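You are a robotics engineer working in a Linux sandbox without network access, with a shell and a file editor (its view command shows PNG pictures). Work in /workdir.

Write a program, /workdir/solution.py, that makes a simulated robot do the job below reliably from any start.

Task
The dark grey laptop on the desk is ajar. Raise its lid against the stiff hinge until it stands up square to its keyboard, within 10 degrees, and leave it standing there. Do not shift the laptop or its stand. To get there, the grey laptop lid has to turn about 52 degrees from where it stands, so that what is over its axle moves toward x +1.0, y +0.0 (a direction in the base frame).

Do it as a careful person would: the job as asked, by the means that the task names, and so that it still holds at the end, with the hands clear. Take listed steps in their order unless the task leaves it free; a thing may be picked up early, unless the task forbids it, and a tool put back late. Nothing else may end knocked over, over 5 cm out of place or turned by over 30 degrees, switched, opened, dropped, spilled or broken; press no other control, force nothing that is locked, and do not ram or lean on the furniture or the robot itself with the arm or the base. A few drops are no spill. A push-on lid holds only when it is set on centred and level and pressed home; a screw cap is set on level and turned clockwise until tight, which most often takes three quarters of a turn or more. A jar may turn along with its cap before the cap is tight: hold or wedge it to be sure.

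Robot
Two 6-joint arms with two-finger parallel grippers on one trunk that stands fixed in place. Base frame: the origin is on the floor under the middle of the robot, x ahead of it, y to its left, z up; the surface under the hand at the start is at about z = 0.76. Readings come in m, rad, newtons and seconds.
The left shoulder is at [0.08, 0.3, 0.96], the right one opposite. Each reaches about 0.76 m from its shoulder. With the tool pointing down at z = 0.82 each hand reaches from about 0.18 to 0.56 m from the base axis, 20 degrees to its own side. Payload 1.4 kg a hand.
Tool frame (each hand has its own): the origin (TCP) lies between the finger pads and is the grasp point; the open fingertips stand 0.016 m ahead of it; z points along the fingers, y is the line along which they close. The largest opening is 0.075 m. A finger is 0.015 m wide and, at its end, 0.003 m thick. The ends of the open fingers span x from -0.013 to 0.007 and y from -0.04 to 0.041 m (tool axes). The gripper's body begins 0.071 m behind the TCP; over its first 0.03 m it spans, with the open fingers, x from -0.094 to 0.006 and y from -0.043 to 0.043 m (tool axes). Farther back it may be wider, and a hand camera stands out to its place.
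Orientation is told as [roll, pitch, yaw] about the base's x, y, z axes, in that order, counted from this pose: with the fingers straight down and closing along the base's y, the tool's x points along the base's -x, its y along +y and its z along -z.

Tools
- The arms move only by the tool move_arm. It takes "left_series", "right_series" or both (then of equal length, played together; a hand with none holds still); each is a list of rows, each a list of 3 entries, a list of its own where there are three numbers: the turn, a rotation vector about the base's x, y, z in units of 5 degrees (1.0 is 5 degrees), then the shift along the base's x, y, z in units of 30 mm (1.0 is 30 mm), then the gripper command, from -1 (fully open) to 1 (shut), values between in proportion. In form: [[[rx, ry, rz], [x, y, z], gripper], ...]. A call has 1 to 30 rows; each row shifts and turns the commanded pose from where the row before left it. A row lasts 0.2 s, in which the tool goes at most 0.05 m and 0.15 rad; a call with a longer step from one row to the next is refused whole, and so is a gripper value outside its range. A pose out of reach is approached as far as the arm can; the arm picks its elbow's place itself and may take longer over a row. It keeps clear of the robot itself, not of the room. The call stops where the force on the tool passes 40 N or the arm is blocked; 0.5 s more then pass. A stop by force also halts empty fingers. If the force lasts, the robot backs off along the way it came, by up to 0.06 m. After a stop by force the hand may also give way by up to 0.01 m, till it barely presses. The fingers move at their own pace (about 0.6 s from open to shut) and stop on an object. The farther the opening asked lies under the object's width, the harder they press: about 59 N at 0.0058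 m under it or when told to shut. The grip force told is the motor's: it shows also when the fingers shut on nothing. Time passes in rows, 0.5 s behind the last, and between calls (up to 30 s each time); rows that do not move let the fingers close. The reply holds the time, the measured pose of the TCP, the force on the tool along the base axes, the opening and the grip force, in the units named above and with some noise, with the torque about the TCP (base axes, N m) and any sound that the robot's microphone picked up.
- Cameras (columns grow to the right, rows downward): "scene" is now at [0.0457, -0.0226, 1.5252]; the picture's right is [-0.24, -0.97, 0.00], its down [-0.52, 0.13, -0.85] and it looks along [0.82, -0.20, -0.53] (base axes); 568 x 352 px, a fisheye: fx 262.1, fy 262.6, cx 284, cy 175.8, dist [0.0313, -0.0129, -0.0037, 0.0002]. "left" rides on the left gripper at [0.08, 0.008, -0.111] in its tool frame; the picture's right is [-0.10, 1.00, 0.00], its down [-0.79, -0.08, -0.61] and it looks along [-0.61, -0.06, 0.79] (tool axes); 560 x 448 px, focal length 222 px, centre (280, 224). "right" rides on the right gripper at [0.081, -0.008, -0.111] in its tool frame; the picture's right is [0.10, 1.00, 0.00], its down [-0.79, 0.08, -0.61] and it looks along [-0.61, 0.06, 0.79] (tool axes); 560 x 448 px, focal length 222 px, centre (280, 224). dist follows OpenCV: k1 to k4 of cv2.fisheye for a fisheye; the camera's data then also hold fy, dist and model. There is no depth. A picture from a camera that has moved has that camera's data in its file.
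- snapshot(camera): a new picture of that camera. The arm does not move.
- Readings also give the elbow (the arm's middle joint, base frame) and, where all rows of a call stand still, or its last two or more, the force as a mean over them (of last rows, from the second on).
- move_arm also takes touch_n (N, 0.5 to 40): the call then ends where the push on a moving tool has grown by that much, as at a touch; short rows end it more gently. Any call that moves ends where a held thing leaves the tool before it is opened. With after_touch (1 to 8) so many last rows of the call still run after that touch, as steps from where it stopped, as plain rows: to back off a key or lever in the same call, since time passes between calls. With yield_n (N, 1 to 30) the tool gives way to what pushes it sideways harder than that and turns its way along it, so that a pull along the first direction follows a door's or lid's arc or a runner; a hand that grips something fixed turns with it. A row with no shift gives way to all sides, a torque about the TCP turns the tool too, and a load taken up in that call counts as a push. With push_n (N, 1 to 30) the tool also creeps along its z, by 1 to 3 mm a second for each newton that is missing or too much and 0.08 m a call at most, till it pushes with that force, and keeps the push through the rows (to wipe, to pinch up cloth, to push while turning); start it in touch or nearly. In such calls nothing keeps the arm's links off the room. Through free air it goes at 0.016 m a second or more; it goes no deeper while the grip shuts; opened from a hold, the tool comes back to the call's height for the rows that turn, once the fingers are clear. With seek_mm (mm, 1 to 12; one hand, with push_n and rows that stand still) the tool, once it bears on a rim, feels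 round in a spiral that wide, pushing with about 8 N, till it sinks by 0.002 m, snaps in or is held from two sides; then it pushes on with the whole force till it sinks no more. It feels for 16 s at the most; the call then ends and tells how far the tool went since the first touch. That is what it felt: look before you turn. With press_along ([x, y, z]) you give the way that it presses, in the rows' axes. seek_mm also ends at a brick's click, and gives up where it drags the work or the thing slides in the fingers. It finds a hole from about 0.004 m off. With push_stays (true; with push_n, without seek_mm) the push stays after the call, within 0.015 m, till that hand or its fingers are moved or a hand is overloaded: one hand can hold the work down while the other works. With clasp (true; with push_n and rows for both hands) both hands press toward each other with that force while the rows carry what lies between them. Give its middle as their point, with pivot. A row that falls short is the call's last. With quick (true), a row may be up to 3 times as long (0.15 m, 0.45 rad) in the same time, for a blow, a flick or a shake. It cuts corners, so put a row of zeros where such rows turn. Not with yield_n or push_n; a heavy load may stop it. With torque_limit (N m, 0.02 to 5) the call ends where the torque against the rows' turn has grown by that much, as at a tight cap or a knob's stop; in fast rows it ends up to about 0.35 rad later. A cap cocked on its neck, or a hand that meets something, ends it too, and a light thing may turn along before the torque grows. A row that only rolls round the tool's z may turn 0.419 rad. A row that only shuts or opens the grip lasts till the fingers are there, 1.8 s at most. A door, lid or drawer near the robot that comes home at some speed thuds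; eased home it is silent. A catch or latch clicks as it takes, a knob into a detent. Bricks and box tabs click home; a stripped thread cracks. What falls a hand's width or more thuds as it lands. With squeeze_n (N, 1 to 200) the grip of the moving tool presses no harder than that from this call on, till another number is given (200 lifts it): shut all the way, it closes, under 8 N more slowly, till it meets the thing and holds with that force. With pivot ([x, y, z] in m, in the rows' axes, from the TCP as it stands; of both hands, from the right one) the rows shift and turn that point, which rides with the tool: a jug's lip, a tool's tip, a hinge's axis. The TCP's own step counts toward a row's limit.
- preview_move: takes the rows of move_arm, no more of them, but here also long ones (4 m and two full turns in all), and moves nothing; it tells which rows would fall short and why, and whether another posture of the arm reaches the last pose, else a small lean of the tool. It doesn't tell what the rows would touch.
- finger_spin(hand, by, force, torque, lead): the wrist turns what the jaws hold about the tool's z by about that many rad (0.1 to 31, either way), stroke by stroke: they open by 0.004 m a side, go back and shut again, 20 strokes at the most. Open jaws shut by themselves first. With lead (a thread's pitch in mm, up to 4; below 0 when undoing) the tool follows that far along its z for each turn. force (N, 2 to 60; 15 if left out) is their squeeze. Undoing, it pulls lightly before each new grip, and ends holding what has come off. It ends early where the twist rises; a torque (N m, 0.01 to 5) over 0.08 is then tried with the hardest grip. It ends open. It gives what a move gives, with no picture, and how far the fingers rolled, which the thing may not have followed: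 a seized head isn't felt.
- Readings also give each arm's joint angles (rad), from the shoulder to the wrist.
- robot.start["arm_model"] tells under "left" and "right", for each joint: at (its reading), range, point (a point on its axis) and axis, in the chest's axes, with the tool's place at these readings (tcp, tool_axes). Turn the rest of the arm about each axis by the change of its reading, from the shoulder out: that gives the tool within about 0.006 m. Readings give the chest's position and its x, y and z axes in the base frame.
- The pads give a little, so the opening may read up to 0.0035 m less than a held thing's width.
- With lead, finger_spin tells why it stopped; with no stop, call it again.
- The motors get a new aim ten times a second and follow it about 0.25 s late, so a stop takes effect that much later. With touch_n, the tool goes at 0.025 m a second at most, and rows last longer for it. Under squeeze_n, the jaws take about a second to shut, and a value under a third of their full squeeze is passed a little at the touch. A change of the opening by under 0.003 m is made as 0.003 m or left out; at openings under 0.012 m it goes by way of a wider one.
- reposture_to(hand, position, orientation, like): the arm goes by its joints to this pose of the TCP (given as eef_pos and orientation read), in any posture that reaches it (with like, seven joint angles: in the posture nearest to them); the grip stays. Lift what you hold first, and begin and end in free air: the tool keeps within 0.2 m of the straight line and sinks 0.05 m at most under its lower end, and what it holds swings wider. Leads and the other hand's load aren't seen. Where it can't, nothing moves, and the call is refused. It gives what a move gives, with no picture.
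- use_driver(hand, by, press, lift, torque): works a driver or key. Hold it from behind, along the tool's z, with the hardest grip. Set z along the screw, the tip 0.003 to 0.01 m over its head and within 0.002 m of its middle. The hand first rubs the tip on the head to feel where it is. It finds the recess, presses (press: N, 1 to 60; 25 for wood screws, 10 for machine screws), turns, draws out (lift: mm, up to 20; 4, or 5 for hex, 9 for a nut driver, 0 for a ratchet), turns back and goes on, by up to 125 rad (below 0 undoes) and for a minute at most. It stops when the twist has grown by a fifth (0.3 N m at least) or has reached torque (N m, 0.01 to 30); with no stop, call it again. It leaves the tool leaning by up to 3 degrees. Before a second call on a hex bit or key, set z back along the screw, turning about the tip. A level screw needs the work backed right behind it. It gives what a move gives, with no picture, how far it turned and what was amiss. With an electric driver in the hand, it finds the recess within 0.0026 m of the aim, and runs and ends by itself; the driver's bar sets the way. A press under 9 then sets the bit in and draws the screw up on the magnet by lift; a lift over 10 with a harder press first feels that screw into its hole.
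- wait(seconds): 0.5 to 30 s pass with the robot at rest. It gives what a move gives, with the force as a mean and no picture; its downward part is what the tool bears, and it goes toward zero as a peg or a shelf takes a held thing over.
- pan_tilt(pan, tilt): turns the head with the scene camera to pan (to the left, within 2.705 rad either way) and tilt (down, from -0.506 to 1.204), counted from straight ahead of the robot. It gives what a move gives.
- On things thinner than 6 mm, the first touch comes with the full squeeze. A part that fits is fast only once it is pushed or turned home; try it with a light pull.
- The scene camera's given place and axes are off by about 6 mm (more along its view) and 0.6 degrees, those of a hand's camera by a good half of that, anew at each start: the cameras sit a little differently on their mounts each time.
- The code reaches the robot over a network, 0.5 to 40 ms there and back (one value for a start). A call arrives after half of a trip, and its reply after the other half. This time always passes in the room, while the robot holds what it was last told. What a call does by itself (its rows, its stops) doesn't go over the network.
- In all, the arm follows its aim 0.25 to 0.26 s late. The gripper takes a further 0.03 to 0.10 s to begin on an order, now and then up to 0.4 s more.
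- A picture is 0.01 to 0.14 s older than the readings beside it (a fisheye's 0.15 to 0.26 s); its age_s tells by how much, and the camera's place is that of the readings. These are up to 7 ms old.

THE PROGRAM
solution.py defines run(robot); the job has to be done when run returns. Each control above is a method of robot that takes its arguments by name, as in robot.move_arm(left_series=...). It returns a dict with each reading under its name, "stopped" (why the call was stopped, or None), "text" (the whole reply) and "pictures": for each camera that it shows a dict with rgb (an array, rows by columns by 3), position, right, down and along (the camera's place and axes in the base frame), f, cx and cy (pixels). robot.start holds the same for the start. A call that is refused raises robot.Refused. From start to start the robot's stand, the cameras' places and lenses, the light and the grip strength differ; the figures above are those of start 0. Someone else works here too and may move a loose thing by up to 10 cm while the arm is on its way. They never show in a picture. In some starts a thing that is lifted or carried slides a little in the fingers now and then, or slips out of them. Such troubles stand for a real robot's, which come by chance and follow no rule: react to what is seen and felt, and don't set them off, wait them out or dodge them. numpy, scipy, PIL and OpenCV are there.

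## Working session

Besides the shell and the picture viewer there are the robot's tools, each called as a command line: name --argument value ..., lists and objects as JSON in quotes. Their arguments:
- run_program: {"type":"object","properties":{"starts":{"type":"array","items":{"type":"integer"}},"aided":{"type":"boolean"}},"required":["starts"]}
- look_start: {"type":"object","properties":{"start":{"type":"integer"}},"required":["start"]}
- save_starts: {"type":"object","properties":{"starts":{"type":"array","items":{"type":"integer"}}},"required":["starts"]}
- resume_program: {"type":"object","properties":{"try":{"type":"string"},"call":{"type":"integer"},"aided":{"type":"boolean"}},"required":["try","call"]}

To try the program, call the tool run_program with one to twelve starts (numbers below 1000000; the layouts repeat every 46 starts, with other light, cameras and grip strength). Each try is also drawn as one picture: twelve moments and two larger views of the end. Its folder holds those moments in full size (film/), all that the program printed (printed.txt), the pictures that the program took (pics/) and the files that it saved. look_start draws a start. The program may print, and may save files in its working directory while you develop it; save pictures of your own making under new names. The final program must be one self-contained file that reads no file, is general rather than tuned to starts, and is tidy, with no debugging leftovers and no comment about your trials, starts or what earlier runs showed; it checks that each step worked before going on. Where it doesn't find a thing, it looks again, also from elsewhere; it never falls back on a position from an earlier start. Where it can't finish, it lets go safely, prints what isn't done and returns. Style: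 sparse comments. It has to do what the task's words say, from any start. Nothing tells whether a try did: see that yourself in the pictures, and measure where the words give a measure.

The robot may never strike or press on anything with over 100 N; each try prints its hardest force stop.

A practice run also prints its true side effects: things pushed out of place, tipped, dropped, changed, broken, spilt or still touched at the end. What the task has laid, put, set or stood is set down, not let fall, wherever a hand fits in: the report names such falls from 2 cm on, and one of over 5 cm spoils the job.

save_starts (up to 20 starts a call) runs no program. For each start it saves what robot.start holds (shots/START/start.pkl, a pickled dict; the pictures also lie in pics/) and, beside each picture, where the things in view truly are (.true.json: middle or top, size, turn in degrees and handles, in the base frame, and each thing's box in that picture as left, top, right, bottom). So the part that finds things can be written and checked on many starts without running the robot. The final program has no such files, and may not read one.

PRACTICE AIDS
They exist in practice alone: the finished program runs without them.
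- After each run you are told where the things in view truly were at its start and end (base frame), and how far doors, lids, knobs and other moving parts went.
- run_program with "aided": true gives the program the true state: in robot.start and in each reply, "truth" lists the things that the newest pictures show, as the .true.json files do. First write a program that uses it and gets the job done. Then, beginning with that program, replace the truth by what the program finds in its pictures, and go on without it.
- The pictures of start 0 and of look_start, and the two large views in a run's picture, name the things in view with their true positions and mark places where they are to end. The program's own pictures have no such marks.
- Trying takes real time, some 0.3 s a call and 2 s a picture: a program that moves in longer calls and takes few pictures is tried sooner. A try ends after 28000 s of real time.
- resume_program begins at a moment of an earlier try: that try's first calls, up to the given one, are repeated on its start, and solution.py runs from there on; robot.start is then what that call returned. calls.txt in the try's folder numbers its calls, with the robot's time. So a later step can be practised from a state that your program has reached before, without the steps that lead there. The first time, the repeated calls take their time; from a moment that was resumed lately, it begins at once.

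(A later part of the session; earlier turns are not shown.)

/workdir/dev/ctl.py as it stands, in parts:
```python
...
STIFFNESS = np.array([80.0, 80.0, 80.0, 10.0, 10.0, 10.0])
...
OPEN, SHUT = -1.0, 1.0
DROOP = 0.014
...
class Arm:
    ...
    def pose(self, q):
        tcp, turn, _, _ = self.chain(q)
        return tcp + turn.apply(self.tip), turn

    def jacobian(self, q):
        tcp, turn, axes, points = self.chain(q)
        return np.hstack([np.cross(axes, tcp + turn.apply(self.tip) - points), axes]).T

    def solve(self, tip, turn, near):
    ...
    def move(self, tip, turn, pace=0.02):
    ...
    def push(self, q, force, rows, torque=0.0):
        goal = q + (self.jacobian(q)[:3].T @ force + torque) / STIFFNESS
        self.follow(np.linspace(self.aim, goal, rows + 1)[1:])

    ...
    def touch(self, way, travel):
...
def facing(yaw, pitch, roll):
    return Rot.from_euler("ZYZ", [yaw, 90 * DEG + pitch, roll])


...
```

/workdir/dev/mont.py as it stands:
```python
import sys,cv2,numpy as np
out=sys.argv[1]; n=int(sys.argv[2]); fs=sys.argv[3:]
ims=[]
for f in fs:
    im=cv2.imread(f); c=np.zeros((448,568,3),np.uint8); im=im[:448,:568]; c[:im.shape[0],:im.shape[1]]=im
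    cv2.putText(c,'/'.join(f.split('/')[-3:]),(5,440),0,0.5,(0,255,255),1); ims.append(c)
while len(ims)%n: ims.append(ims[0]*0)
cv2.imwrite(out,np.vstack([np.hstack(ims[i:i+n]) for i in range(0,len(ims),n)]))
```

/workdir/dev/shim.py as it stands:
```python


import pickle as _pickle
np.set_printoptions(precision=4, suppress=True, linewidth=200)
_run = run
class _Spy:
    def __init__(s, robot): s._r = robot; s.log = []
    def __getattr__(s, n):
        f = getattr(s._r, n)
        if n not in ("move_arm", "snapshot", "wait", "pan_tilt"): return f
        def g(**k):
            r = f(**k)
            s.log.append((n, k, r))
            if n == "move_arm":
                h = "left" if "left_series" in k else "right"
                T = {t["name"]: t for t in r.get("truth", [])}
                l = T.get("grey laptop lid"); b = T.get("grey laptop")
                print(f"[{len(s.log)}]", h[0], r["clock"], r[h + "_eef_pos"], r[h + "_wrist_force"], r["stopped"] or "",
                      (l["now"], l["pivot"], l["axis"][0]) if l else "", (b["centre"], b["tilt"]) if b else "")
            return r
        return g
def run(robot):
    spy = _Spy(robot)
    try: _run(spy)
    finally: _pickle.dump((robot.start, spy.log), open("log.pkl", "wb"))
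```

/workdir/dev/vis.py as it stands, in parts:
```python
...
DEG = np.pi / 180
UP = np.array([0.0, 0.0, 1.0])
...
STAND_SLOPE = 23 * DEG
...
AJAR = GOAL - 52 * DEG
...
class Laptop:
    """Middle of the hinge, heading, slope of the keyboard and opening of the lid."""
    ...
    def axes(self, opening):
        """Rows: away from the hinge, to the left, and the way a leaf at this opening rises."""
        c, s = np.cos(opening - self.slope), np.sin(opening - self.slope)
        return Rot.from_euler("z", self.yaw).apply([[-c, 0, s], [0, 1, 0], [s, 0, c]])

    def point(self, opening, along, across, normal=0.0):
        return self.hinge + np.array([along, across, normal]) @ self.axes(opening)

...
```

```bash
cd /workdir; cut -c1-220 runs/007_start1/printed.txt | head -64; python3 dev/mont.py pics/a.png 3 $(ls runs/007_start1/pics/*.png | tail -7) $(ls runs/007_start1/film/*.png | tail -3 | head -2)
```

```text
Laptop(x=np.float64(0.8317296314376724), y=np.float64(-0.0628613153804784), z=np.float64(0.8626481246318105), yaw=np.float64(-0.03484685628328974), slope=np.float64(0.39672094356227566), opening=np.float64(0.664746848232
[4] l 4.0 [0.3978, 0.3017, 0.9595] [-3.2, 0.1, -2.6]  (38.0, [0.811, -0.059, 0.87], 0.03) ([0.738, -0.057, 0.827], 23)
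[5] r 5.4 [0.3966, -0.3025, 0.9592] [-3.7, 1.1, -3.4]  (38.0, [0.811, -0.059, 0.87], 0.03) ([0.738, -0.057, 0.827], 23)
[6] l 10.1 [0.5786, 0.1177, 0.9369] [-6.2, 1.1, 1.1]  (38.0, [0.811, -0.059, 0.87], 0.03) ([0.738, -0.057, 0.827], 23)
[7] r 14.1 [0.5349, -0.127, 0.9596] [-3.2, -1.8, 2.9]  (38.0, [0.811, -0.059, 0.87], 0.03) ([0.738, -0.057, 0.827], 23)
look [-0.0002  0.0003  0.0001  0.0005 -0.      0.0028] 38.244931080555226 0.8806818181818182
[11] l 16.1 [0.6252, 0.0906, 0.8467] [-3.3, 1.7, 3.4]  (38.0, [0.811, -0.059, 0.87], 0.03) ([0.738, -0.057, 0.827], 23)
[12] l 17.9 [0.6816, 0.0529, 0.852] [-9.8, 4.0, 3.7]  (38.0, [0.811, -0.059, 0.87], 0.03) ([0.738, -0.057, 0.827], 23)
[13] l 19.3 [0.677, 0.0549, 0.8384] [-1.1, 0.2, 2.0]  (38.0, [0.81, -0.059, 0.87], 0.04) ([0.738, -0.057, 0.827], 23)
[14] l 20.6 [0.6766, 0.0548, 0.8379] [1.8, -0.7, 3.4]  (37.9, [0.81, -0.059, 0.87], 0.04) ([0.738, -0.057, 0.827], 23)
touch True
[15] l 22.8 [0.6718, 0.055, 0.8256] [2.3, -1.4, 14.8]  (37.9, [0.81, -0.059, 0.87], 0.04) ([0.738, -0.056, 0.827], 23)
[16] r 24.1 [0.5856, -0.0895, 0.945] [-4.8, -1.7, 3.5]  (37.8, [0.81, -0.059, 0.87], 0.04) ([0.738, -0.056, 0.827], 23)
[17] r 25.9 [0.6534, -0.0864, 0.9463] [-10.6, -2.4, 3.3]  (37.8, [0.811, -0.058, 0.87], 0.03) ([0.739, -0.056, 0.827], 23)
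[20] r 27.3 [0.654, -0.0878, 0.9544] [-2.5, -0.5, -2.3]  (37.8, [0.812, -0.058, 0.87], 0.03) ([0.739, -0.056, 0.827], 23)
[21] r 28.6 [0.6539, -0.0881, 0.9593] [-0.8, 0.4, -1.5]  (37.8, [0.812, -0.058, 0.87], 0.02) ([0.739, -0.056, 0.827], 23)
[22] r 30.0 [0.6539, -0.0883, 0.9599] [0.2, -0.3, -3.2]  (37.8, [0.812, -0.058, 0.87], 0.02) ([0.739, -0.056, 0.827], 23)
touch True
hinge [ 0.8301 -0.0881  0.8806]
   r 0.1630 angle 38.1 force 0.9 stride 0.0000 [-0.2 -1.4 -1.2  1.7 -0.2 -0. ] [-0.19 -1.85 -1.38 -0.76  0.1   0.12]
[24] r 31.0 [0.6556, -0.0871, 0.9611] [-0.6, 0.1, -5.1]  (37.8, [0.812, -0.058, 0.87], 0.02) ([0.739, -0.056, 0.827], 23)
   r 0.1634 angle 38.6 force 2.5 stride 0.0016 [-0.2 -1.4 -1.3  1.7 -0.2 -0. ] [-0.56 -2.17 -1.7  -0.38 -0.11 -0.1 ]
[25] r 31.9 [0.6556, -0.0876, 0.9621] [-2.9, 0.9, -5.6]  (37.8, [0.812, -0.058, 0.87], 0.02) ([0.739, -0.056, 0.827], 23)
   r 0.1628 angle 38.6 force 4.8 stride 0.0000 [-0.2 -1.4 -1.3  1.7 -0.2 -0. ] [-0.54 -3.5  -2.53 -0.7  -0.07  0.  ]
[26] r 32.9 [0.6558, -0.0877, 0.9634] [-6.1, 0.0, -4.7]  (37.8, [0.812, -0.058, 0.87], 0.02) ([0.739, -0.056, 0.827], 23)
   r 0.1627 angle 39.0 force 6.8 stride 0.0012 [-0.2 -1.3 -1.3  1.7 -0.2 -0. ] [-0.7  -4.61 -3.75 -1.33 -0.05  0.1 ]
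[27] r 33.8 [0.6562, -0.0883, 0.965] [-6.9, -0.9, -10.7]  (37.9, [0.812, -0.058, 0.87], 0.02) ([0.739, -0.056, 0.827], 23)
   r 0.1635 angle 39.9 force 9.2 stride 0.0024 [-0.2 -1.3 -1.4  1.8 -0.2 -0. ] [-0.89 -5.68 -4.93 -1.76  0.03  0.17]
[28] r 34.8 [0.6564, -0.0887, 0.967] [-5.6, -0.4, -12.9]  (37.9, [0.812, -0.058, 0.87], 0.02) ([0.74, -0.056, 0.827], 23)
   r 0.1635 angle 40.6 force 11.7 stride 0.0022 [-0.2 -1.2 -1.5  1.8 -0.2 -0. ] [-1.12 -7.3  -5.9  -2.28  0.08  0.29]
[29] r 35.8 [0.6567, -0.0888, 0.9689] [-6.8, -1.2, -16.0]  (38.0, [0.812, -0.058, 0.87], 0.02) ([0.74, -0.056, 0.827], 23)
   r 0.1635 angle 41.6 force 14.6 stride 0.0026 [-0.2 -1.1 -1.6  1.8 -0.2 -0. ] [-1.22 -8.88 -7.21 -2.87  0.19  0.41]
[30] r 36.7 [0.662, -0.09, 0.9886] [4.1, 2.7, -18.4]  (46.5, [0.814, -0.057, 0.87], 0.01) ([0.741, -0.056, 0.827], 23)
   r 0.1652 angle 48.8 force 12.9 stride 0.0110 [-0.3 -0.5 -2.4  2.1 -0.3 -0. ] [ -1.48 -10.25  -6.62  -3.4    0.22   0.5 ]
[31] r 37.7 [0.6703, -0.091, 0.9909] [-2.4, 1.2, -16.5]  (47.9, [0.818, -0.055, 0.87], -0.01) ([0.745, -0.056, 0.827], 23)
   r 0.1597 angle 50.5 force 13.6 stride 0.0050 [-0.3 -0.3 -2.7  2.1 -0.3 -0. ] [-1.8  -9.12 -6.74 -2.84  0.32  0.33]
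[32] r 38.6 [0.6741, -0.0915, 1.0012] [-4.3, 2.1, -12.3]  (53.1, [0.818, -0.055, 0.87], -0.01) ([0.745, -0.056, 0.827], 23)
   r 0.1607 angle 54.6 force 14.6 stride 0.0110 [-0.3  0.  -3.1  2.2 -0.3 -0. ] [-1.86 -8.22 -7.42 -3.11  0.37  0.39]
[33] r 39.6 [0.682, -0.0922, 1.0135] [-8.3, 1.0, -12.0]  (59.7, [0.818, -0.055, 0.87], -0.01) ([0.745, -0.056, 0.827], 23)
   r 0.1611 angle 60.0 force 14.8 stride 0.0110 [-0.4  0.5 -3.7  2.3 -0.4  0. ] [-2.1  -7.3  -7.47 -3.02  0.55  0.34]
[34] r 40.5 [0.6928, -0.0992, 1.0325] [-4.7, 2.2, -10.9]  (65.1, [0.831, -0.048, 0.871], -0.09) ([0.759, -0.055, 0.827], 23)
   r 0.1642 angle 67.8 force 13.2 stride 0.0110 [-0.4  1.3 -4.6  2.4 -0.4  0. ] [-1.88 -5.85 -6.7  -2.77  0.56  0.31]
[35] r 41.5 [0.7074, -0.1013, 1.0397] [-12.7, -0.6, -7.1]  (68.6, [0.839, -0.046, 0.871], -0.13) ([0.768, -0.055, 0.828], 23)
   r 0.1605 angle 73.3 force 11.3 stride 0.0110 [-0.4  1.9 -5.3  2.5 -0.4  0. ] [-1.77 -4.43 -5.62 -2.32  0.54  0.23]
[36] r 42.4 [0.7219, -0.1024, 1.041] [-19.8, -2.1, -3.8]  (69.1, [0.852, -0.042, 0.871], -0.17) ([0.781, -0.054, 0.828], 23)
   r 0.1525 angle 77.8 force 9.0 stride 0.0110 [-0.4  2.4 -6.   2.7 -0.4  0. ] [-1.53 -3.28 -4.52 -1.86  0.48  0.17]
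[37] r 43.4 [0.7304, -0.1018, 1.0408] [-14.0, -1.5, -3.2]  (69.3, [0.861, -0.039, 0.871], -0.19) ([0.79, -0.052, 0.828], 23)
look [ 0.0168  0.0143  0.      0.1858 -0.      0.6186] 73.53068291879497 0.8373983739837398
   r 0.1476 angle 80.8 force 12.8 stride 0.0079 [-0.4  2.8 -6.5  2.8 -0.4  0.1] [-1.28 -1.83 -4.2  -1.27  0.33  0.17]
[39] r 44.4 [0.7423, -0.1036, 1.0428] [-20.1, -1.9, -5.0]  (69.6, [0.872, -0.035, 0.871], -0.21) ([0.801, -0.051, 0.828], 23)
   r 0.1438 angle 85.6 force 15.7 stride 0.0110 [-0.4  3.4 -7.5  3.  -0.4  0.1] [-2.28 -3.06 -5.02 -1.47  0.59  0.22]
[40] r 45.4 [0.7566, -0.1042, 1.0504] [-8.9, 2.0, -6.2]  (73.8, [0.877, -0.034, 0.871], -0.22) ([0.807, -0.05, 0.828], 23)
   r 0.1452 angle 92.4 force 22.5 stride 0.0110 [-0.4  4.4 -9.   3.6 -0.4  0.1] [-3.04 -2.05 -4.98 -1.38  0.86  0.18]
Traceback (most recent call last):
  File "solution.py", line 391, in run
    try: _run(spy)
         ~~~~^^^^^
  File "solution.py", line 357, in run
    swing(polar()[1] + GOAL - opening, stride)
    ~~~~~^^^^^^^^^^^^^^^^^^^^^^^^^^^^^^^^^^^^^
```

View /workdir/pics/a.png

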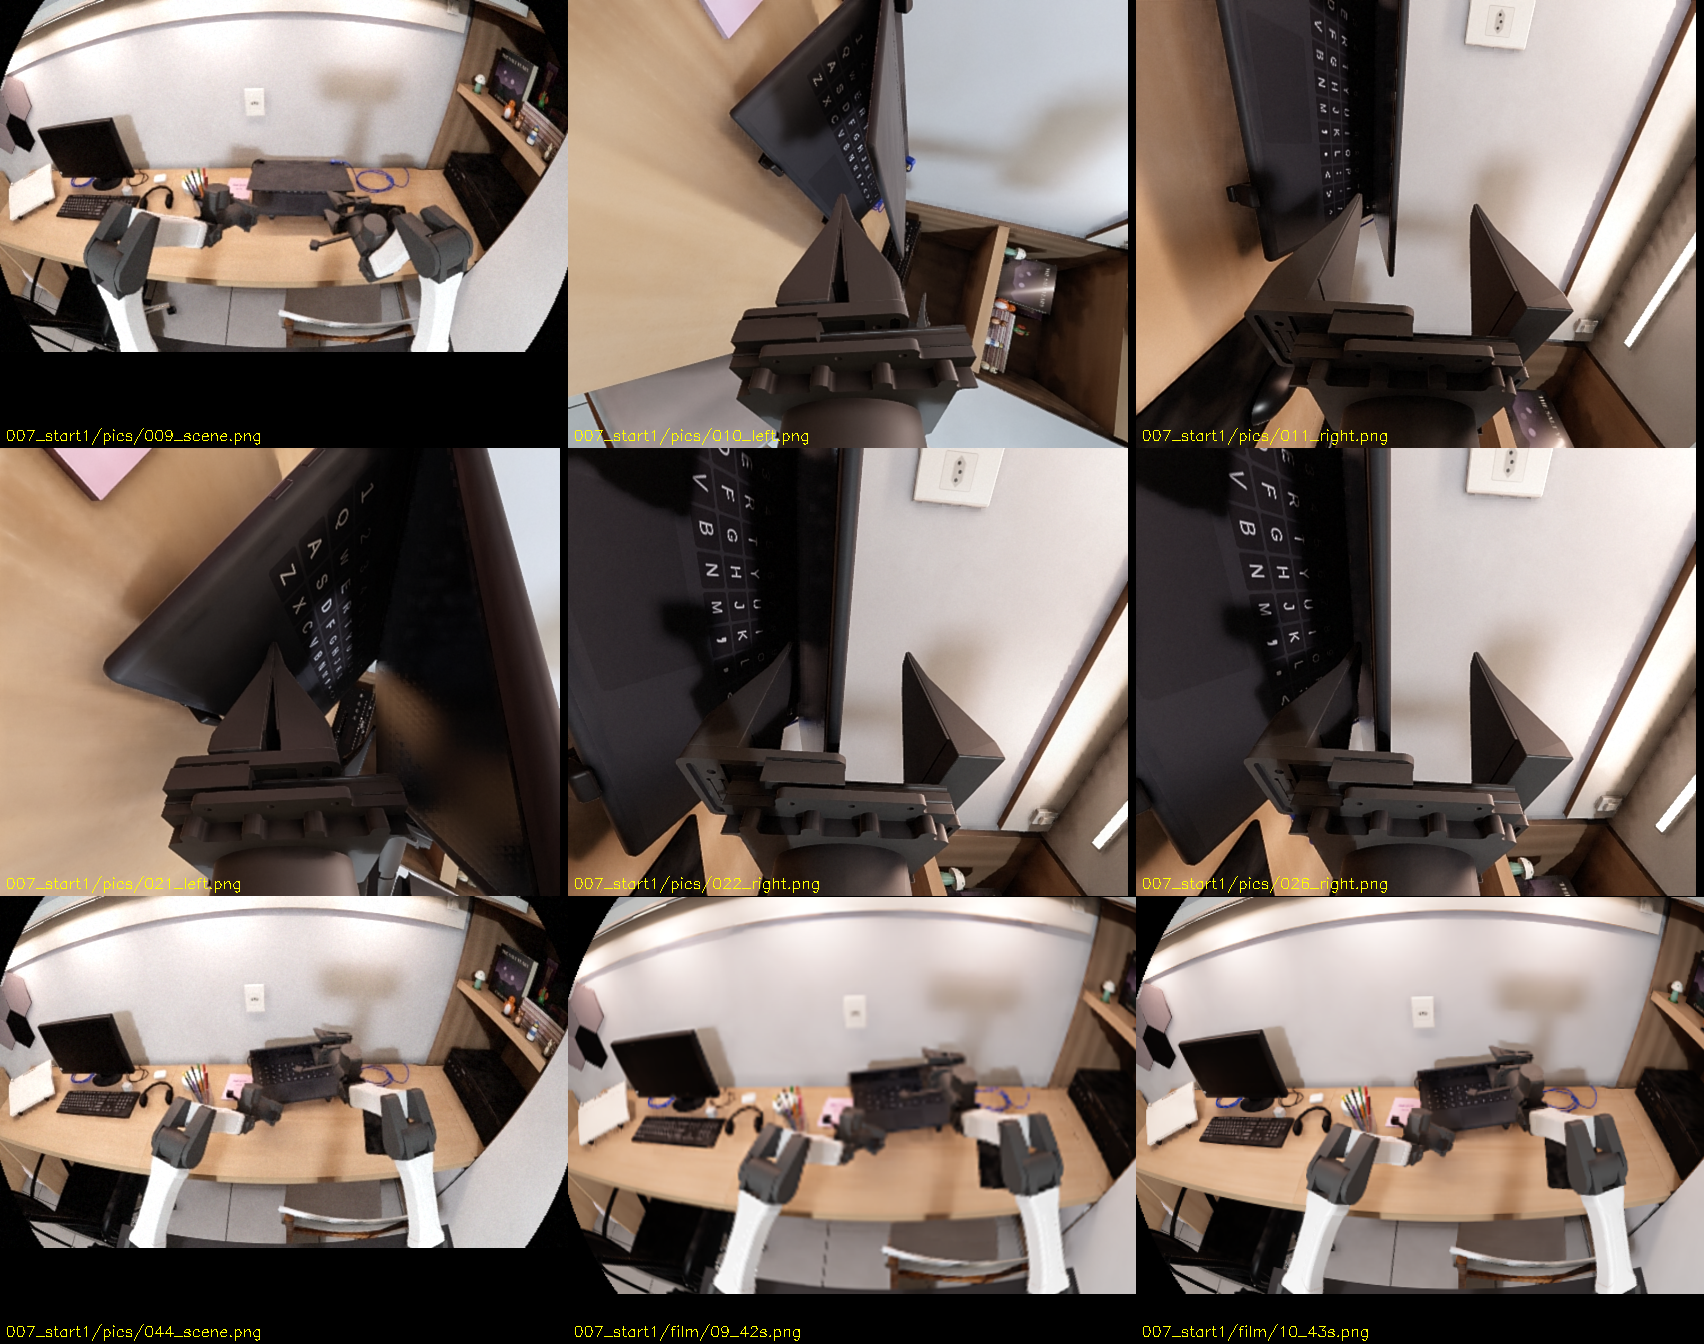

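View /workdir/runs/007_start1/film.png

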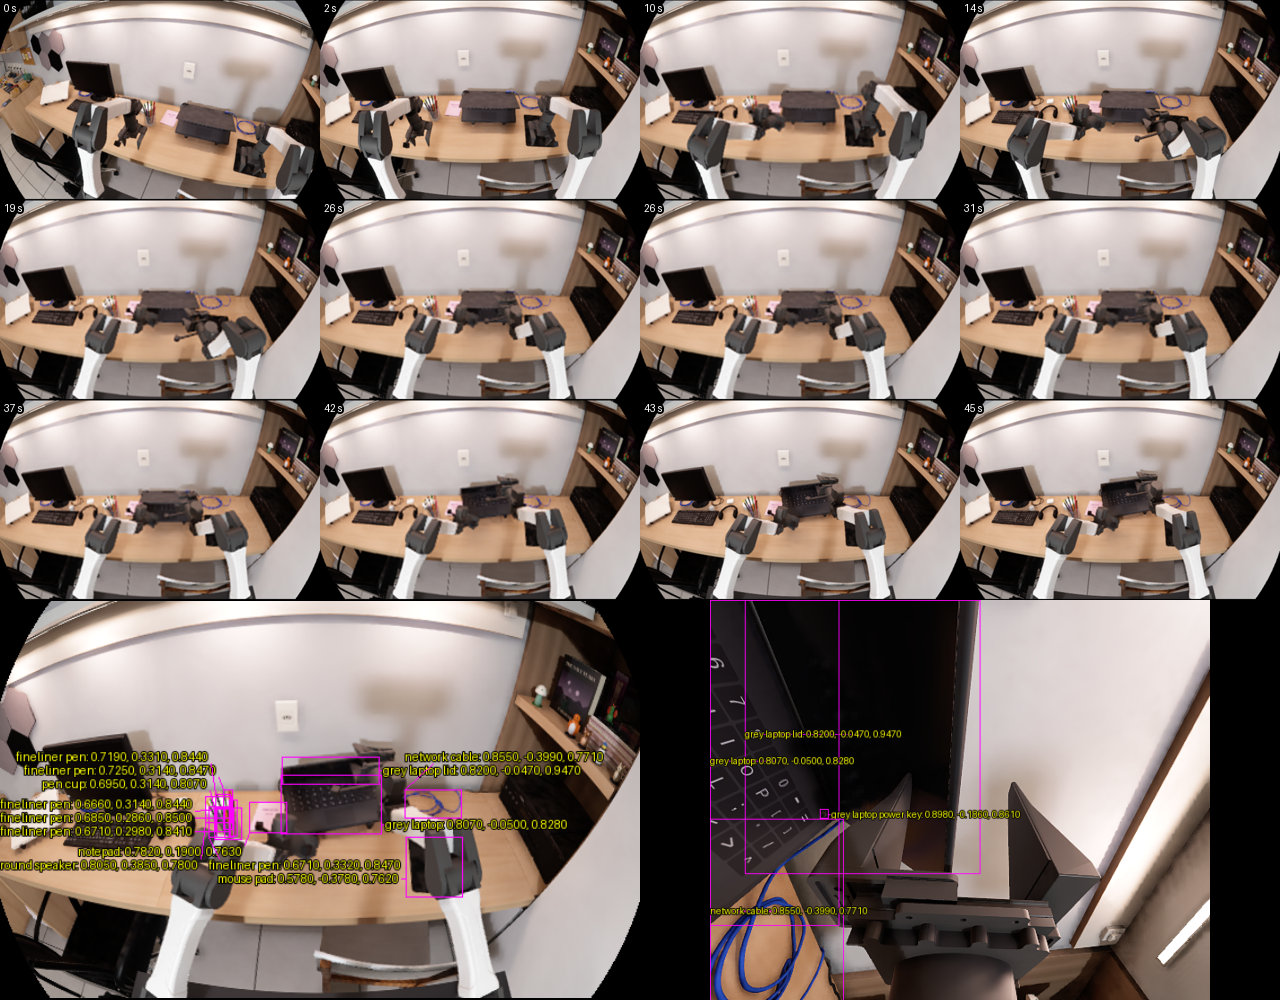

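```bash
cd /workdir; cat > dev/ana.py <<'E'
import sys,pickle,types,runpy,numpy as np
d=sys.argv[1]
M=types.SimpleNamespace(**runpy.run_path(d+'/solution.py'))
S,L=pickle.load(open(d+'/log.pkl','rb'))
np.set_printoptions(precision=3,suppress=True,linewidth=220)
for i,(n,k,r) in enumerate(L):
    if n!='move_arm': continue
    T={t['name']:t for t in r.get('truth',[])}; l=T.get('grey laptop lid')
    print(i+1,r['clock'],*[f"{h[0]} {np.array(r[h+'_eef_pos'])} {np.array(r[h+'_wrist_force'])} q{np.array(r[h+'_joint angles'])[[1,3,4,5]]}" for h in ('left','right')],(l['now'],l['pivot'],l['axis'][0]) if l else '')
E
python3 dev/ana.py runs/007_start1 | tail -26
```

```text
11 16.1 l [0.625 0.091 0.847] [-3.3  1.7  3.4] q[ 0.829  1.848 -0.668  1.346] r [ 0.535 -0.127  0.96 ] [-2.4 -1.8  2.3] q[ 0.578  2.405 -1.457  1.623] (38.0, [0.811, -0.059, 0.87], 0.03)
12 17.9 l [0.682 0.053 0.852] [-9.8  4.   3.7] q[ 1.005  1.464 -0.483  1.374] r [ 0.535 -0.127  0.96 ] [-2.4 -0.9  2.1] q[ 0.578  2.405 -1.457  1.623] (38.0, [0.811, -0.059, 0.87], 0.03)
13 19.3 l [0.677 0.055 0.838] [-1.1  0.2  2. ] q[ 1.012  1.468 -0.452  1.374] r [ 0.535 -0.127  0.96 ] [-2.2 -1.1  2.4] q[ 0.578  2.405 -1.457  1.623] (38.0, [0.81, -0.059, 0.87], 0.04)
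14 20.6 l [0.677 0.055 0.838] [ 1.8 -0.7  3.4] q[ 1.012  1.471 -0.456  1.374] r [ 0.535 -0.127  0.96 ] [-2.  -1.7  3.5] q[ 0.578  2.405 -1.457  1.623] (37.9, [0.81, -0.059, 0.87], 0.04)
15 22.8 l [0.672 0.055 0.826] [ 2.3 -1.4 14.8] q[ 1.021  1.475 -0.433  1.37 ] r [ 0.535 -0.127  0.96 ] [-3.1 -1.2  2.7] q[ 0.578  2.405 -1.457  1.623] (37.9, [0.81, -0.059, 0.87], 0.04)
16 24.1 l [0.672 0.055 0.825] [ 1.5 -1.6 13.8] q[ 1.021  1.478 -0.438  1.37 ] r [ 0.586 -0.089  0.945] [-4.8 -1.7  3.5] q[ 0.761  2.124 -1.381  1.677] (37.8, [0.81, -0.059, 0.87], 0.04)
17 25.9 l [0.671 0.055 0.825] [ 1.8 -1.6 14.8] q[ 1.021  1.478 -0.438  1.37 ] r [ 0.653 -0.086  0.946] [-10.6  -2.4   3.3] q[ 0.897  1.792 -1.183  1.642] (37.8, [0.811, -0.058, 0.87], 0.03)
20 27.3 l [0.671 0.055 0.825] [ 1.8 -0.6 15.3] q[ 1.021  1.478 -0.438  1.368] r [ 0.654 -0.088  0.954] [-2.5 -0.5 -2.3] q[ 0.892  1.791 -1.201  1.653] (37.8, [0.812, -0.058, 0.87], 0.03)
21 28.6 l [0.671 0.055 0.825] [ 1.1 -0.8 14.8] q[ 1.021  1.478 -0.438  1.37 ] r [ 0.654 -0.088  0.959] [-0.8  0.4 -1.5] q[ 0.892  1.791 -1.22   1.66 ] (37.8, [0.812, -0.058, 0.87], 0.02)
22 30.0 l [0.671 0.055 0.825] [ 1.4 -0.9 14.6] q[ 1.021  1.478 -0.438  1.37 ] r [ 0.654 -0.088  0.96 ] [ 0.2 -0.3 -3.2] q[ 0.892  1.791 -1.22   1.658] (37.8, [0.812, -0.058, 0.87], 0.02)
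24 31.0 l [0.671 0.055 0.825] [ 1.3 -0.4 14.6] q[ 1.021  1.478 -0.438  1.37 ] r [ 0.656 -0.087  0.961] [-0.6  0.1 -5.1] q[ 0.853  1.789 -1.129  1.649] (37.8, [0.812, -0.058, 0.87], 0.02)
25 31.9 l [0.671 0.055 0.825] [ 1.1 -1.2 15.2] q[ 1.021  1.478 -0.438  1.37 ] r [ 0.656 -0.088  0.962] [-2.9  0.9 -5.6] q[ 0.853  1.789 -1.129  1.649] (37.8, [0.812, -0.058, 0.87], 0.02)
26 32.9 l [0.671 0.055 0.825] [ 1.6 -1.7 14.2] q[ 1.021  1.478 -0.438  1.37 ] r [ 0.656 -0.088  0.963] [-6.1  0.  -4.7] q[ 0.852  1.789 -1.131  1.653] (37.8, [0.812, -0.058, 0.87], 0.02)
27 33.8 l [0.671 0.055 0.825] [ 1.6 -1.8 14.6] q[ 1.021  1.478 -0.438  1.37 ] r [ 0.656 -0.088  0.965] [ -6.9  -0.9 -10.7] q[ 0.848  1.789 -1.131  1.651] (37.9, [0.812, -0.058, 0.87], 0.02)
28 34.8 l [0.671 0.055 0.825] [ 1.8 -0.8 15.8] q[ 1.021  1.478 -0.438  1.37 ] r [ 0.656 -0.089  0.967] [ -5.6  -0.4 -12.9] q[ 0.845  1.787 -1.129  1.653] (37.9, [0.812, -0.058, 0.87], 0.02)
29 35.8 l [0.671 0.055 0.825] [ 0.8 -1.  14.8] q[ 1.021  1.478 -0.438  1.37 ] r [ 0.657 -0.089  0.969] [ -6.8  -1.2 -16. ] q[ 0.843  1.785 -1.131  1.651] (38.0, [0.812, -0.058, 0.87], 0.02)
30 36.7 l [0.671 0.055 0.825] [ 1.9 -0.8 15.3] q[ 1.021  1.478 -0.44   1.37 ] r [ 0.662 -0.09   0.989] [  4.1   2.7 -18.4] q[ 0.836  1.756 -1.141  1.658] (46.5, [0.814, -0.057, 0.87], 0.01)
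31 37.7 l [0.671 0.055 0.825] [ 2.1 -1.5 14.9] q[ 1.021  1.48  -0.436  1.367] r [ 0.67  -0.091  0.991] [ -2.4   1.2 -16.5] q[ 0.824  1.716 -1.051  1.651] (47.9, [0.818, -0.055, 0.87], -0.01)
32 38.6 l [0.671 0.055 0.824] [ 2.4 -1.4 14.7] q[ 1.021  1.48  -0.436  1.367] r [ 0.674 -0.091  1.001] [ -4.3   2.1 -12.3] q[ 0.824  1.693 -1.051  1.649] (53.1, [0.818, -0.055, 0.87], -0.01)
33 39.6 l [0.67  0.055 0.824] [ 1.9 -2.3 14.7] q[ 1.021  1.48  -0.436  1.367] r [ 0.682 -0.092  1.014] [ -8.3   1.  -12. ] q[ 0.822  1.644 -1.009  1.639] (59.7, [0.818, -0.055, 0.87], -0.01)
34 40.5 l [0.668 0.054 0.822] [ 1.6 -1.1 14.5] q[ 1.021  1.482 -0.431  1.363] r [ 0.693 -0.099  1.032] [ -4.7   2.2 -10.9] q[ 0.826  1.581 -0.979  1.644] (65.1, [0.831, -0.048, 0.871], -0.09)
35 41.5 l [0.666 0.051 0.819] [ 1.2 -0.7 14.6] q[ 1.023  1.485 -0.424  1.356] r [ 0.707 -0.101  1.04 ] [-12.7  -0.6  -7.1] q[ 0.846  1.494 -0.902  1.639] (68.6, [0.839, -0.046, 0.871], -0.13)
36 42.4 l [0.663 0.05  0.815] [ 0.2 -1.2 15.4] q[ 1.023  1.487 -0.41   1.349] r [ 0.722 -0.102  1.041] [-19.8  -2.1  -3.8] q[ 0.892  1.398 -0.85   1.63 ] (69.1, [0.852, -0.042, 0.871], -0.17)
37 43.4 l [0.661 0.049 0.812] [ 0.  -1.4 14.1] q[ 1.023  1.489 -0.403  1.344] r [ 0.73  -0.102  1.041] [-14.   -1.5  -3.2] q[ 0.934  1.335 -0.846  1.623] (69.3, [0.861, -0.039, 0.871], -0.19)
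39 44.4 l [0.659 0.049 0.808] [ 1.2 -1.7 14.1] q[ 1.026  1.491 -0.394  1.342] r [ 0.742 -0.104  1.043] [-20.1  -1.9  -5. ] q[ 0.984  1.25  -0.833  1.628] (69.6, [0.872, -0.035, 0.871], -0.21)
40 45.4 l [0.658 0.049 0.806] [-2.2 -1.4 14.5] q[ 1.028  1.492 -0.391  1.342] r [ 0.757 -0.104  1.05 ] [-8.9  2.  -6.2] q[ 1.042  1.122 -0.782  1.621] (73.8, [0.877, -0.034, 0.871], -0.22)
```

```bash
cd /workdir; cat > dev/exp1.py <<'E'

def run(robot):
    H = Arm(robot, "left")
    robot.pan_tilt(pan=0.0, tilt=0.72)
    r = robot.snapshot(camera="scene")
    P = [t for t in r["truth"] if t["name"] == "grey laptop lid"][0]["pivot"]
    laptop = Laptop(*P, -0.031, STAND_SLOPE, AJAR)
    H.tip, H.grip = np.array([0, 0, 0.016]), SHUT
    at, turn = H.pose(H.aim); H.move(at + 0.08 * UP, turn)
    u, v, n = laptop.axes(0.0)
    for k, (yaw, pitch, roll) in enumerate([(-20, 24, 90), (-20, 30, 55), (-20, 22, 112), (-20, 34, 90)]):
        turn = facing(yaw * DEG, pitch * DEG, roll * DEG)
        hold_at = laptop.point(0.0, 0.17, 0.08) + (DROOP + 0.015) * UP
        H.move(hold_at + [-0.12, 0.03, 0.05], turn)
        H.move(hold_at + [-0.05, 0.01, 0.0], turn)
        H.move(hold_at, turn, 0.012)
        H.touch(-UP, 0.05)
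        robot.snapshot(camera="right")
        F = -8 * (UP + n) / 2
        H.push(H.joints, F, 4)
        p0, t0 = H.pose(H.joints)
        for d in (0.03, 0.05, 0.06, 0.07, 0.0, -0.03, -0.04, -0.05):
            H.push(H.solve(p0 + d * v, t0, H.joints), F, 5)
            J = H.jacobian(H.joints)[:3]
            tau = STIFFNESS * (H.aim - H.joints)
            w = np.array([1, .3, .3, 5, 10, 10])
            N, T = np.linalg.lstsq((J.T @ np.c_[-n, v]) * w[:, None], tau * w, rcond=None)[0]
            print("   V", k, d, "moved", laptop.axes(0.0) @ (H.pose(H.joints)[0] - p0), "N %.1f T %.1f mu %.2f" % (N, T, T / N), tau.round(2))
        H.push(H.joints, F, 4)
        if k == 3:
            for f in (15, 20, 24, 28, 32, 35):
                H.push(H.joints, -f * UP, 4); print("   F", f, (STIFFNESS * (H.aim - H.joints)).round(2))
            robot.snapshot(camera="right")
        H.push(H.joints, 2 * UP, 8)
        H.move(hold_at + [-0.12, 0.03, 0.05], turn)
E
cat dev/vis.py dev/ctl.py dev/exp1.py dev/shim.py > solution.py
```

```text
(no output)
```

run_program --starts '[1]' --aided true

```text
start 1: the program crashed; ended at 119 s after 80 calls; force stops 0; side effects: none; picture: runs/008_start1/film.png
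truly, at the start (base frame, m): grey laptop lid middle [0.718, -0.056, 0.898], turned to 38.0 degrees (shut 0.0, open 100.0); mouse pad middle [0.578, -0.378, 0.762], turned -98.0 degrees; computer mouse middle [0.615, -0.417, 0.781], turned -100.0 degrees; fineliner pen middle [0.666, 0.314, 0.844], turned 179.0 degrees; fineliner pen middle [0.671, 0.298, 0.841], turned -145.0 degrees; fineliner pen middle [0.671, 0.332, 0.847], turned 143.0 degrees; fineliner pen middle [0.685, 0.286, 0.85], turned -109.0 degrees; pen cup middle [0.695, 0.314, 0.807], turned -90.0 degrees; fineliner pen middle [0.719, 0.331, 0.844], turned 35.0 degrees; fineliner pen middle [0.725, 0.314, 0.847], turned -1.0 degrees; headset middle [0.731, 0.53, 0.781], turned -80.0 degrees; grey laptop power key middle [0.792, -0.211, 0.86], slid to -0.0 (shut 0.0, open 0.002); notepad middle [0.782, 0.19, 0.763], turned -96.0 degrees; grey laptop middle [0.738, -0.057, 0.827], turned -92.0 degrees; laptop stand middle [0.728, -0.056, 0.809], turned -92.0 degrees; round speaker middle [0.805, 0.385, 0.78], turned -90.0 degrees
truly, at the end (base frame, m): grey laptop lid middle [0.733, -0.07, 0.895], turned to 36.7 degrees (shut 0.0, open 100.0); laptop stand middle [0.743, -0.072, 0.809], turned -94.0 degrees; notepad middle [0.782, 0.19, 0.763], turned -96.0 degrees; grey laptop middle [0.754, -0.072, 0.827], turned -94.0 degrees; mouse pad middle [0.578, -0.378, 0.762], turned -98.0 degrees; fineliner pen middle [0.685, 0.286, 0.85], turned -109.0 degrees; fineliner pen middle [0.671, 0.298, 0.841], turned -145.0 degrees; pen cup middle [0.695, 0.314, 0.807], turned -90.0 degrees; fineliner pen middle [0.666, 0.314, 0.844], turned 179.0 degrees; laptop charging plug middle [0.85, 0.07,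 0.882], turned -94.0 degrees; computer mouse middle [0.615, -0.417, 0.781], turned -100.0 degrees; fineliner pen middle [0.671, 0.332, 0.847], turned 143.0 degrees; fineliner pen middle [0.725, 0.314, 0.847], turned -1.0 degrees; fineliner pen middle [0.719, 0.331, 0.844], turned 35.0 degrees; grey laptop power key middle [0.802, -0.228, 0.859], slid to -0.0 (shut 0.0, open 0.002); round speaker middle [0.805, 0.385, 0.78], turned -90.0 degrees
truly, parts that move: grey laptop lid turns from 0 (shut) to 100 (open) degrees: 38 at the start, 36.7 to 38 on the way, 36.7 at the end; grey laptop power key slides from 0 (shut) to 2 (open) mm: -0 at the start, -0 to -0 on the way, -0 at the end
38 -0.54  0.23]
[73] l 108.8 [0.6026, 0.0604, 0.7816] [-10.3, 8.1, 13.7]  (36.7, [0.826, -0.076, 0.87], 0.06) ([0.754, -0.072, 0.827], 23)
   V 3 -0.03 moved [0.0053 0.0158 0.0014] N 9.3 T -5.0 mu -0.54 [ 2.19  6.66  0.65  0.04 -1.28  0.15]
[74] l 110.3 [0.6029, 0.0589, 0.7815] [-12.8, 10.6, 14.2]  (36.7, [0.826, -0.076, 0.87], 0.06) ([0.754, -0.072, 0.827], 23)
   V 3 -0.04 moved [0.005  0.0156 0.0015] N 9.7 T -6.1 mu -0.63 [ 2.69  6.89  0.39 -0.11 -1.54  0.14]
[75] l 111.8 [0.603, 0.057, 0.7818] [-10.5, 9.6, 15.4]  (36.7, [0.826, -0.076, 0.87], 0.06) ([0.754, -0.072, 0.827], 23)
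   V 3 -0.05 moved [0.0051 0.0141 0.0017] N 10.0 T -7.1 mu -0.71 [ 3.09  7.05  0.24 -0.27 -1.77  0.12]
[76] l 113.2 [0.6035, 0.062, 0.7824] [3.0, -3.7, 6.6]  (36.7, [0.826, -0.076, 0.87], 0.06) ([0.754, -0.072, 0.827], 23)
[77] l 114.5 [0.6011, 0.0624, 0.7779] [2.2, -2.0, 13.6]  (36.7, [0.826, -0.076, 0.87], 0.06) ([0.754, -0.072, 0.827], 23)
   F 15 [ 0.16  8.62  4.4   1.99 -1.05  0.41]
[78] l 115.9 [0.5983, 0.062, 0.7734] [1.5, -1.0, 19.0]  (36.7, [0.826, -0.076, 0.87], 0.06) ([0.754, -0.072, 0.827], 23)
   F 20 [-0.16 11.06  6.74  2.52 -1.48  0.51]
[79] l 117.2 [0.5975, 0.0617, 0.7716] [3.2, -2.3, 22.7]  (36.7, [0.826, -0.076, 0.87], 0.06) ([0.754, -0.072, 0.827], 23)
   F 24 [ 0.16 13.85  7.48  3.14 -1.77  0.64]
[80] l 119.0 [0.6094, 0.0608, 0.7877] [-6.9, 4.7, 4.3] stopped in row 4 (left hand): the arm was blocked (hand on something outside); the commanded pose is now the measured one (36.7, [0.826, -0.076, 0.87], 0.06) ([0.754, -0.072, 0.827], 23)
Traceback (most recent call last):
  File "solution.py", line 426, in run
    try: _run(spy)
         ~~~~^^^^^
  File "solution.py", line 399, in run
    H.push(H.joints, -f * UP, 4); print("   F", f, (STIFFNESS * (H.aim - H.joints)).round(2))
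    ~~~~~~^^^^^^^^^^^^^^^^^^^^^^
  File "solution.py", line 250, in push
    self.follow(np.linspace(self.aim, goal, rows + 1)[1:])
    ~~~~~~~~~~~^^^^^^^^^^^^^^^^^^^^^^^^^^^^^^^^^^^^^^^^^^^
  File "solution.py", line 236, in follow
    raise Trouble(f"the {self.hand} arm was stopped: {self.reading['stopped']}")
<run_path>.Trouble: the left arm was stopped: stopped in row 4 (left hand): the arm was blocked (hand on something outside); the commanded pose is now the measured one
```

```bash
cd /workdir; d=$(ls -d runs/* | tail -1); grep -E "^   V" $d/printed.txt | cut -c1-200; tail -18 $d/printed.txt | cut -c1-200
```

```text
   V 0 0.03 moved [ 0.0038  0.0069 -0.0001] N 9.6 T 1.8 mu 0.18 [-2.23  3.25  3.67  1.67  0.21  0.28]
   V 0 0.05 moved [ 0.0088  0.0164 -0.0007] N 9.2 T 3.2 mu 0.34 [-3.    3.21  3.2   1.68  0.53  0.28]
   V 0 0.06 moved [ 0.011   0.0211 -0.0009] N 8.9 T 3.5 mu 0.39 [-3.59  3.16  3.23  1.64  0.59  0.28]
   V 0 0.07 moved [ 0.0091  0.0353 -0.0015] N 8.3 T 3.3 mu 0.40 [-3.08  3.31  3.56  1.52  0.57  0.26]
   V 0 0.0 moved [ 0.0027  0.0256 -0.0054] N 8.2 T -1.9 mu -0.24 [ 1.68  5.68  1.3   1.02 -0.56  0.31]
   V 0 -0.03 moved [-0.0017  0.0183 -0.0059] N 9.7 T -5.0 mu -0.51 [ 2.77  5.74  0.87  1.   -1.31  0.26]
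   V 0 -0.04 moved [-0.0029  0.0162 -0.0062] N 10.5 T -5.7 mu -0.54 [ 3.27  5.88  0.4   1.01 -1.51  0.31]
   V 0 -0.05 moved [-0.0035  0.005  -0.0078] N 10.1 T -5.5 mu -0.55 [ 3.25  5.55  0.8   1.01 -1.47  0.23]
   V 1 0.03 moved [-0.0003  0.0032  0.0005] N 12.0 T 2.1 mu 0.18 [-2.22  2.82  3.49  1.42  0.36  0.09]
   V 1 0.05 moved [0.0011 0.0127 0.0018] N 11.6 T 3.6 mu 0.31 [-2.83  2.79  3.33  1.51  0.69  0.04]
   V 1 0.06 moved [0.0032 0.021  0.002 ] N 11.4 T 3.9 mu 0.34 [-3.02  2.98  2.95  1.48  0.77  0.05]
   V 1 0.07 moved [0.0035 0.0273 0.003 ] N 11.2 T 4.0 mu 0.36 [-3.47  3.07  3.01  1.46  0.8   0.04]
   V 1 0.0 moved [0.0062 0.0193 0.0012] N 9.6 T -1.8 mu -0.18 [ 0.82  6.1   0.55  0.54 -0.48  0.23]
   V 1 -0.03 moved [0.0058 0.0168 0.0005] N 11.3 T -5.1 mu -0.45 [ 2.02  6.61  0.03  0.13 -1.3   0.36]
   V 1 -0.04 moved [0.0052 0.0158 0.0001] N 11.1 T -6.4 mu -0.57 [ 2.45  6.41  0.71 -0.12 -1.56  0.38]
   V 1 -0.05 moved [ 0.0061  0.015  -0.0006] N 11.7 T -7.2 mu -0.61 [ 2.93  6.64  0.08 -0.21 -1.77  0.39]
   V 2 0.03 moved [ 0.0192  0.0181 -0.0162] N 4.7 T 1.5 mu 0.32 [-1.48  2.76  3.04  1.16  0.24 -0.34]
   V 2 0.05 moved [ 0.0206  0.0301 -0.0146] N 5.2 T 2.7 mu 0.51 [-1.95  2.96  2.81  1.14  0.47 -0.07]
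   V 2 0.06 moved [ 0.0216  0.0362 -0.0146] N 5.3 T 3.2 mu 0.60 [-2.19  2.86  2.82  1.15  0.57  0.  ]
   V 2 0.07 moved [ 0.0225  0.0428 -0.0151] N 5.3 T 3.4 mu 0.64 [-2.54  2.63  3.05  1.13  0.62  0.04]
   V 2 0.0 moved [ 0.0186  0.0267 -0.0168] N 4.7 T -1.3 mu -0.28 [ 1.69  5.86 -0.06  0.58 -0.34  0.13]
   V 2 -0.03 moved [ 0.0135  0.0039 -0.0193] N 3.6 T -1.2 mu -0.34 [ 2.83  5.81  0.7   0.43 -0.27  0.16]
   V 2 -0.04 moved [ 0.0126 -0.0074 -0.0197] N 3.2 T -1.2 mu -0.37 [ 2.72  5.63  1.22  0.38 -0.26  0.12]
   V 2 -0.05 moved [ 0.0106 -0.0136 -0.0189] N 3.3 T -1.1 mu -0.33 [ 3.22  6.17  0.62  0.4  -0.23  0.17]
   V 3 0.03 moved [-0.0007  0.003   0.0016] N 11.6 T 2.6 mu 0.22 [-2.07  3.21  3.25  1.43  0.36  0.3 ]
   V 3 0.05 moved [0.0021 0.0118 0.0014] N 11.7 T 3.7 mu 0.32 [-2.93  2.84  3.11  1.54  0.65  0.32]
   V 3 0.06 moved [0.0035 0.0172 0.0018] N 11.4 T 4.3 mu 0.38 [-3.29  2.87  2.94  1.57  0.79  0.3 ]
   V 3 0.07 moved [0.0043 0.0267 0.0023] N 10.9 T 4.4 mu 0.41 [-3.34  3.11  2.89  1.47  0.83  0.32]
   V 3 0.0 moved [0.0048 0.0189 0.0012] N 8.1 T -1.8 mu -0.22 [ 0.9   5.8   1.83  0.38 -0.54  0.23]
   V 3 -0.03 moved [0.0053 0.0158 0.0014] N 9.3 T -5.0 mu -0.54 [ 2.19  6.66  0.65  0.04 -1.28  0.15]
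   V 3 -0.04 moved [0.005  0.0156 0.0015] N 9.7 T -6.1 mu -0.63 [ 2.69  6.89  0.39 -0.11 -1.54  0.14]
   V 3 -0.05 moved [0.0051 0.0141 0.0017] N 10.0 T -7.1 mu -0.71 [ 3.09  7.05  0.24 -0.27 -1.77  0.12]
[80] l 119.0 [0.6094, 0.0608, 0.7877] [-6.9, 4.7, 4.3] stopped in row 4 (left hand): the arm was blocked (hand on something outside); the commanded pose is now the measured one (36.7, [0.826, -0.076, 
Traceback (most recent call last):
  File "solution.py", line 426, in run
    try: _run(spy)
         ~~~~^^^^^
  File "solution.py", line 399, in run
    H.push(H.joints, -f * UP, 4); print("   F", f, (STIFFNESS * (H.aim - H.joints)).round(2))
    ~~~~~~^^^^^^^^^^^^^^^^^^^^^^
  File "solution.py", line 250, in push
    self.follow(np.linspace(self.aim, goal, rows + 1)[1:])
    ~~~~~~~~~~~^^^^^^^^^^^^^^^^^^^^^^^^^^^^^^^^^^^^^^^^^^^
  File "solution.py", line 236, in follow
    raise Trouble(f"the {self.hand} arm was stopped: {self.reading['stopped']}")
<run_path>.Trouble: the left arm was stopped: stopped in row 4 (left hand): the arm was blocked (hand on something outside); the commanded pose is now the measured one
```

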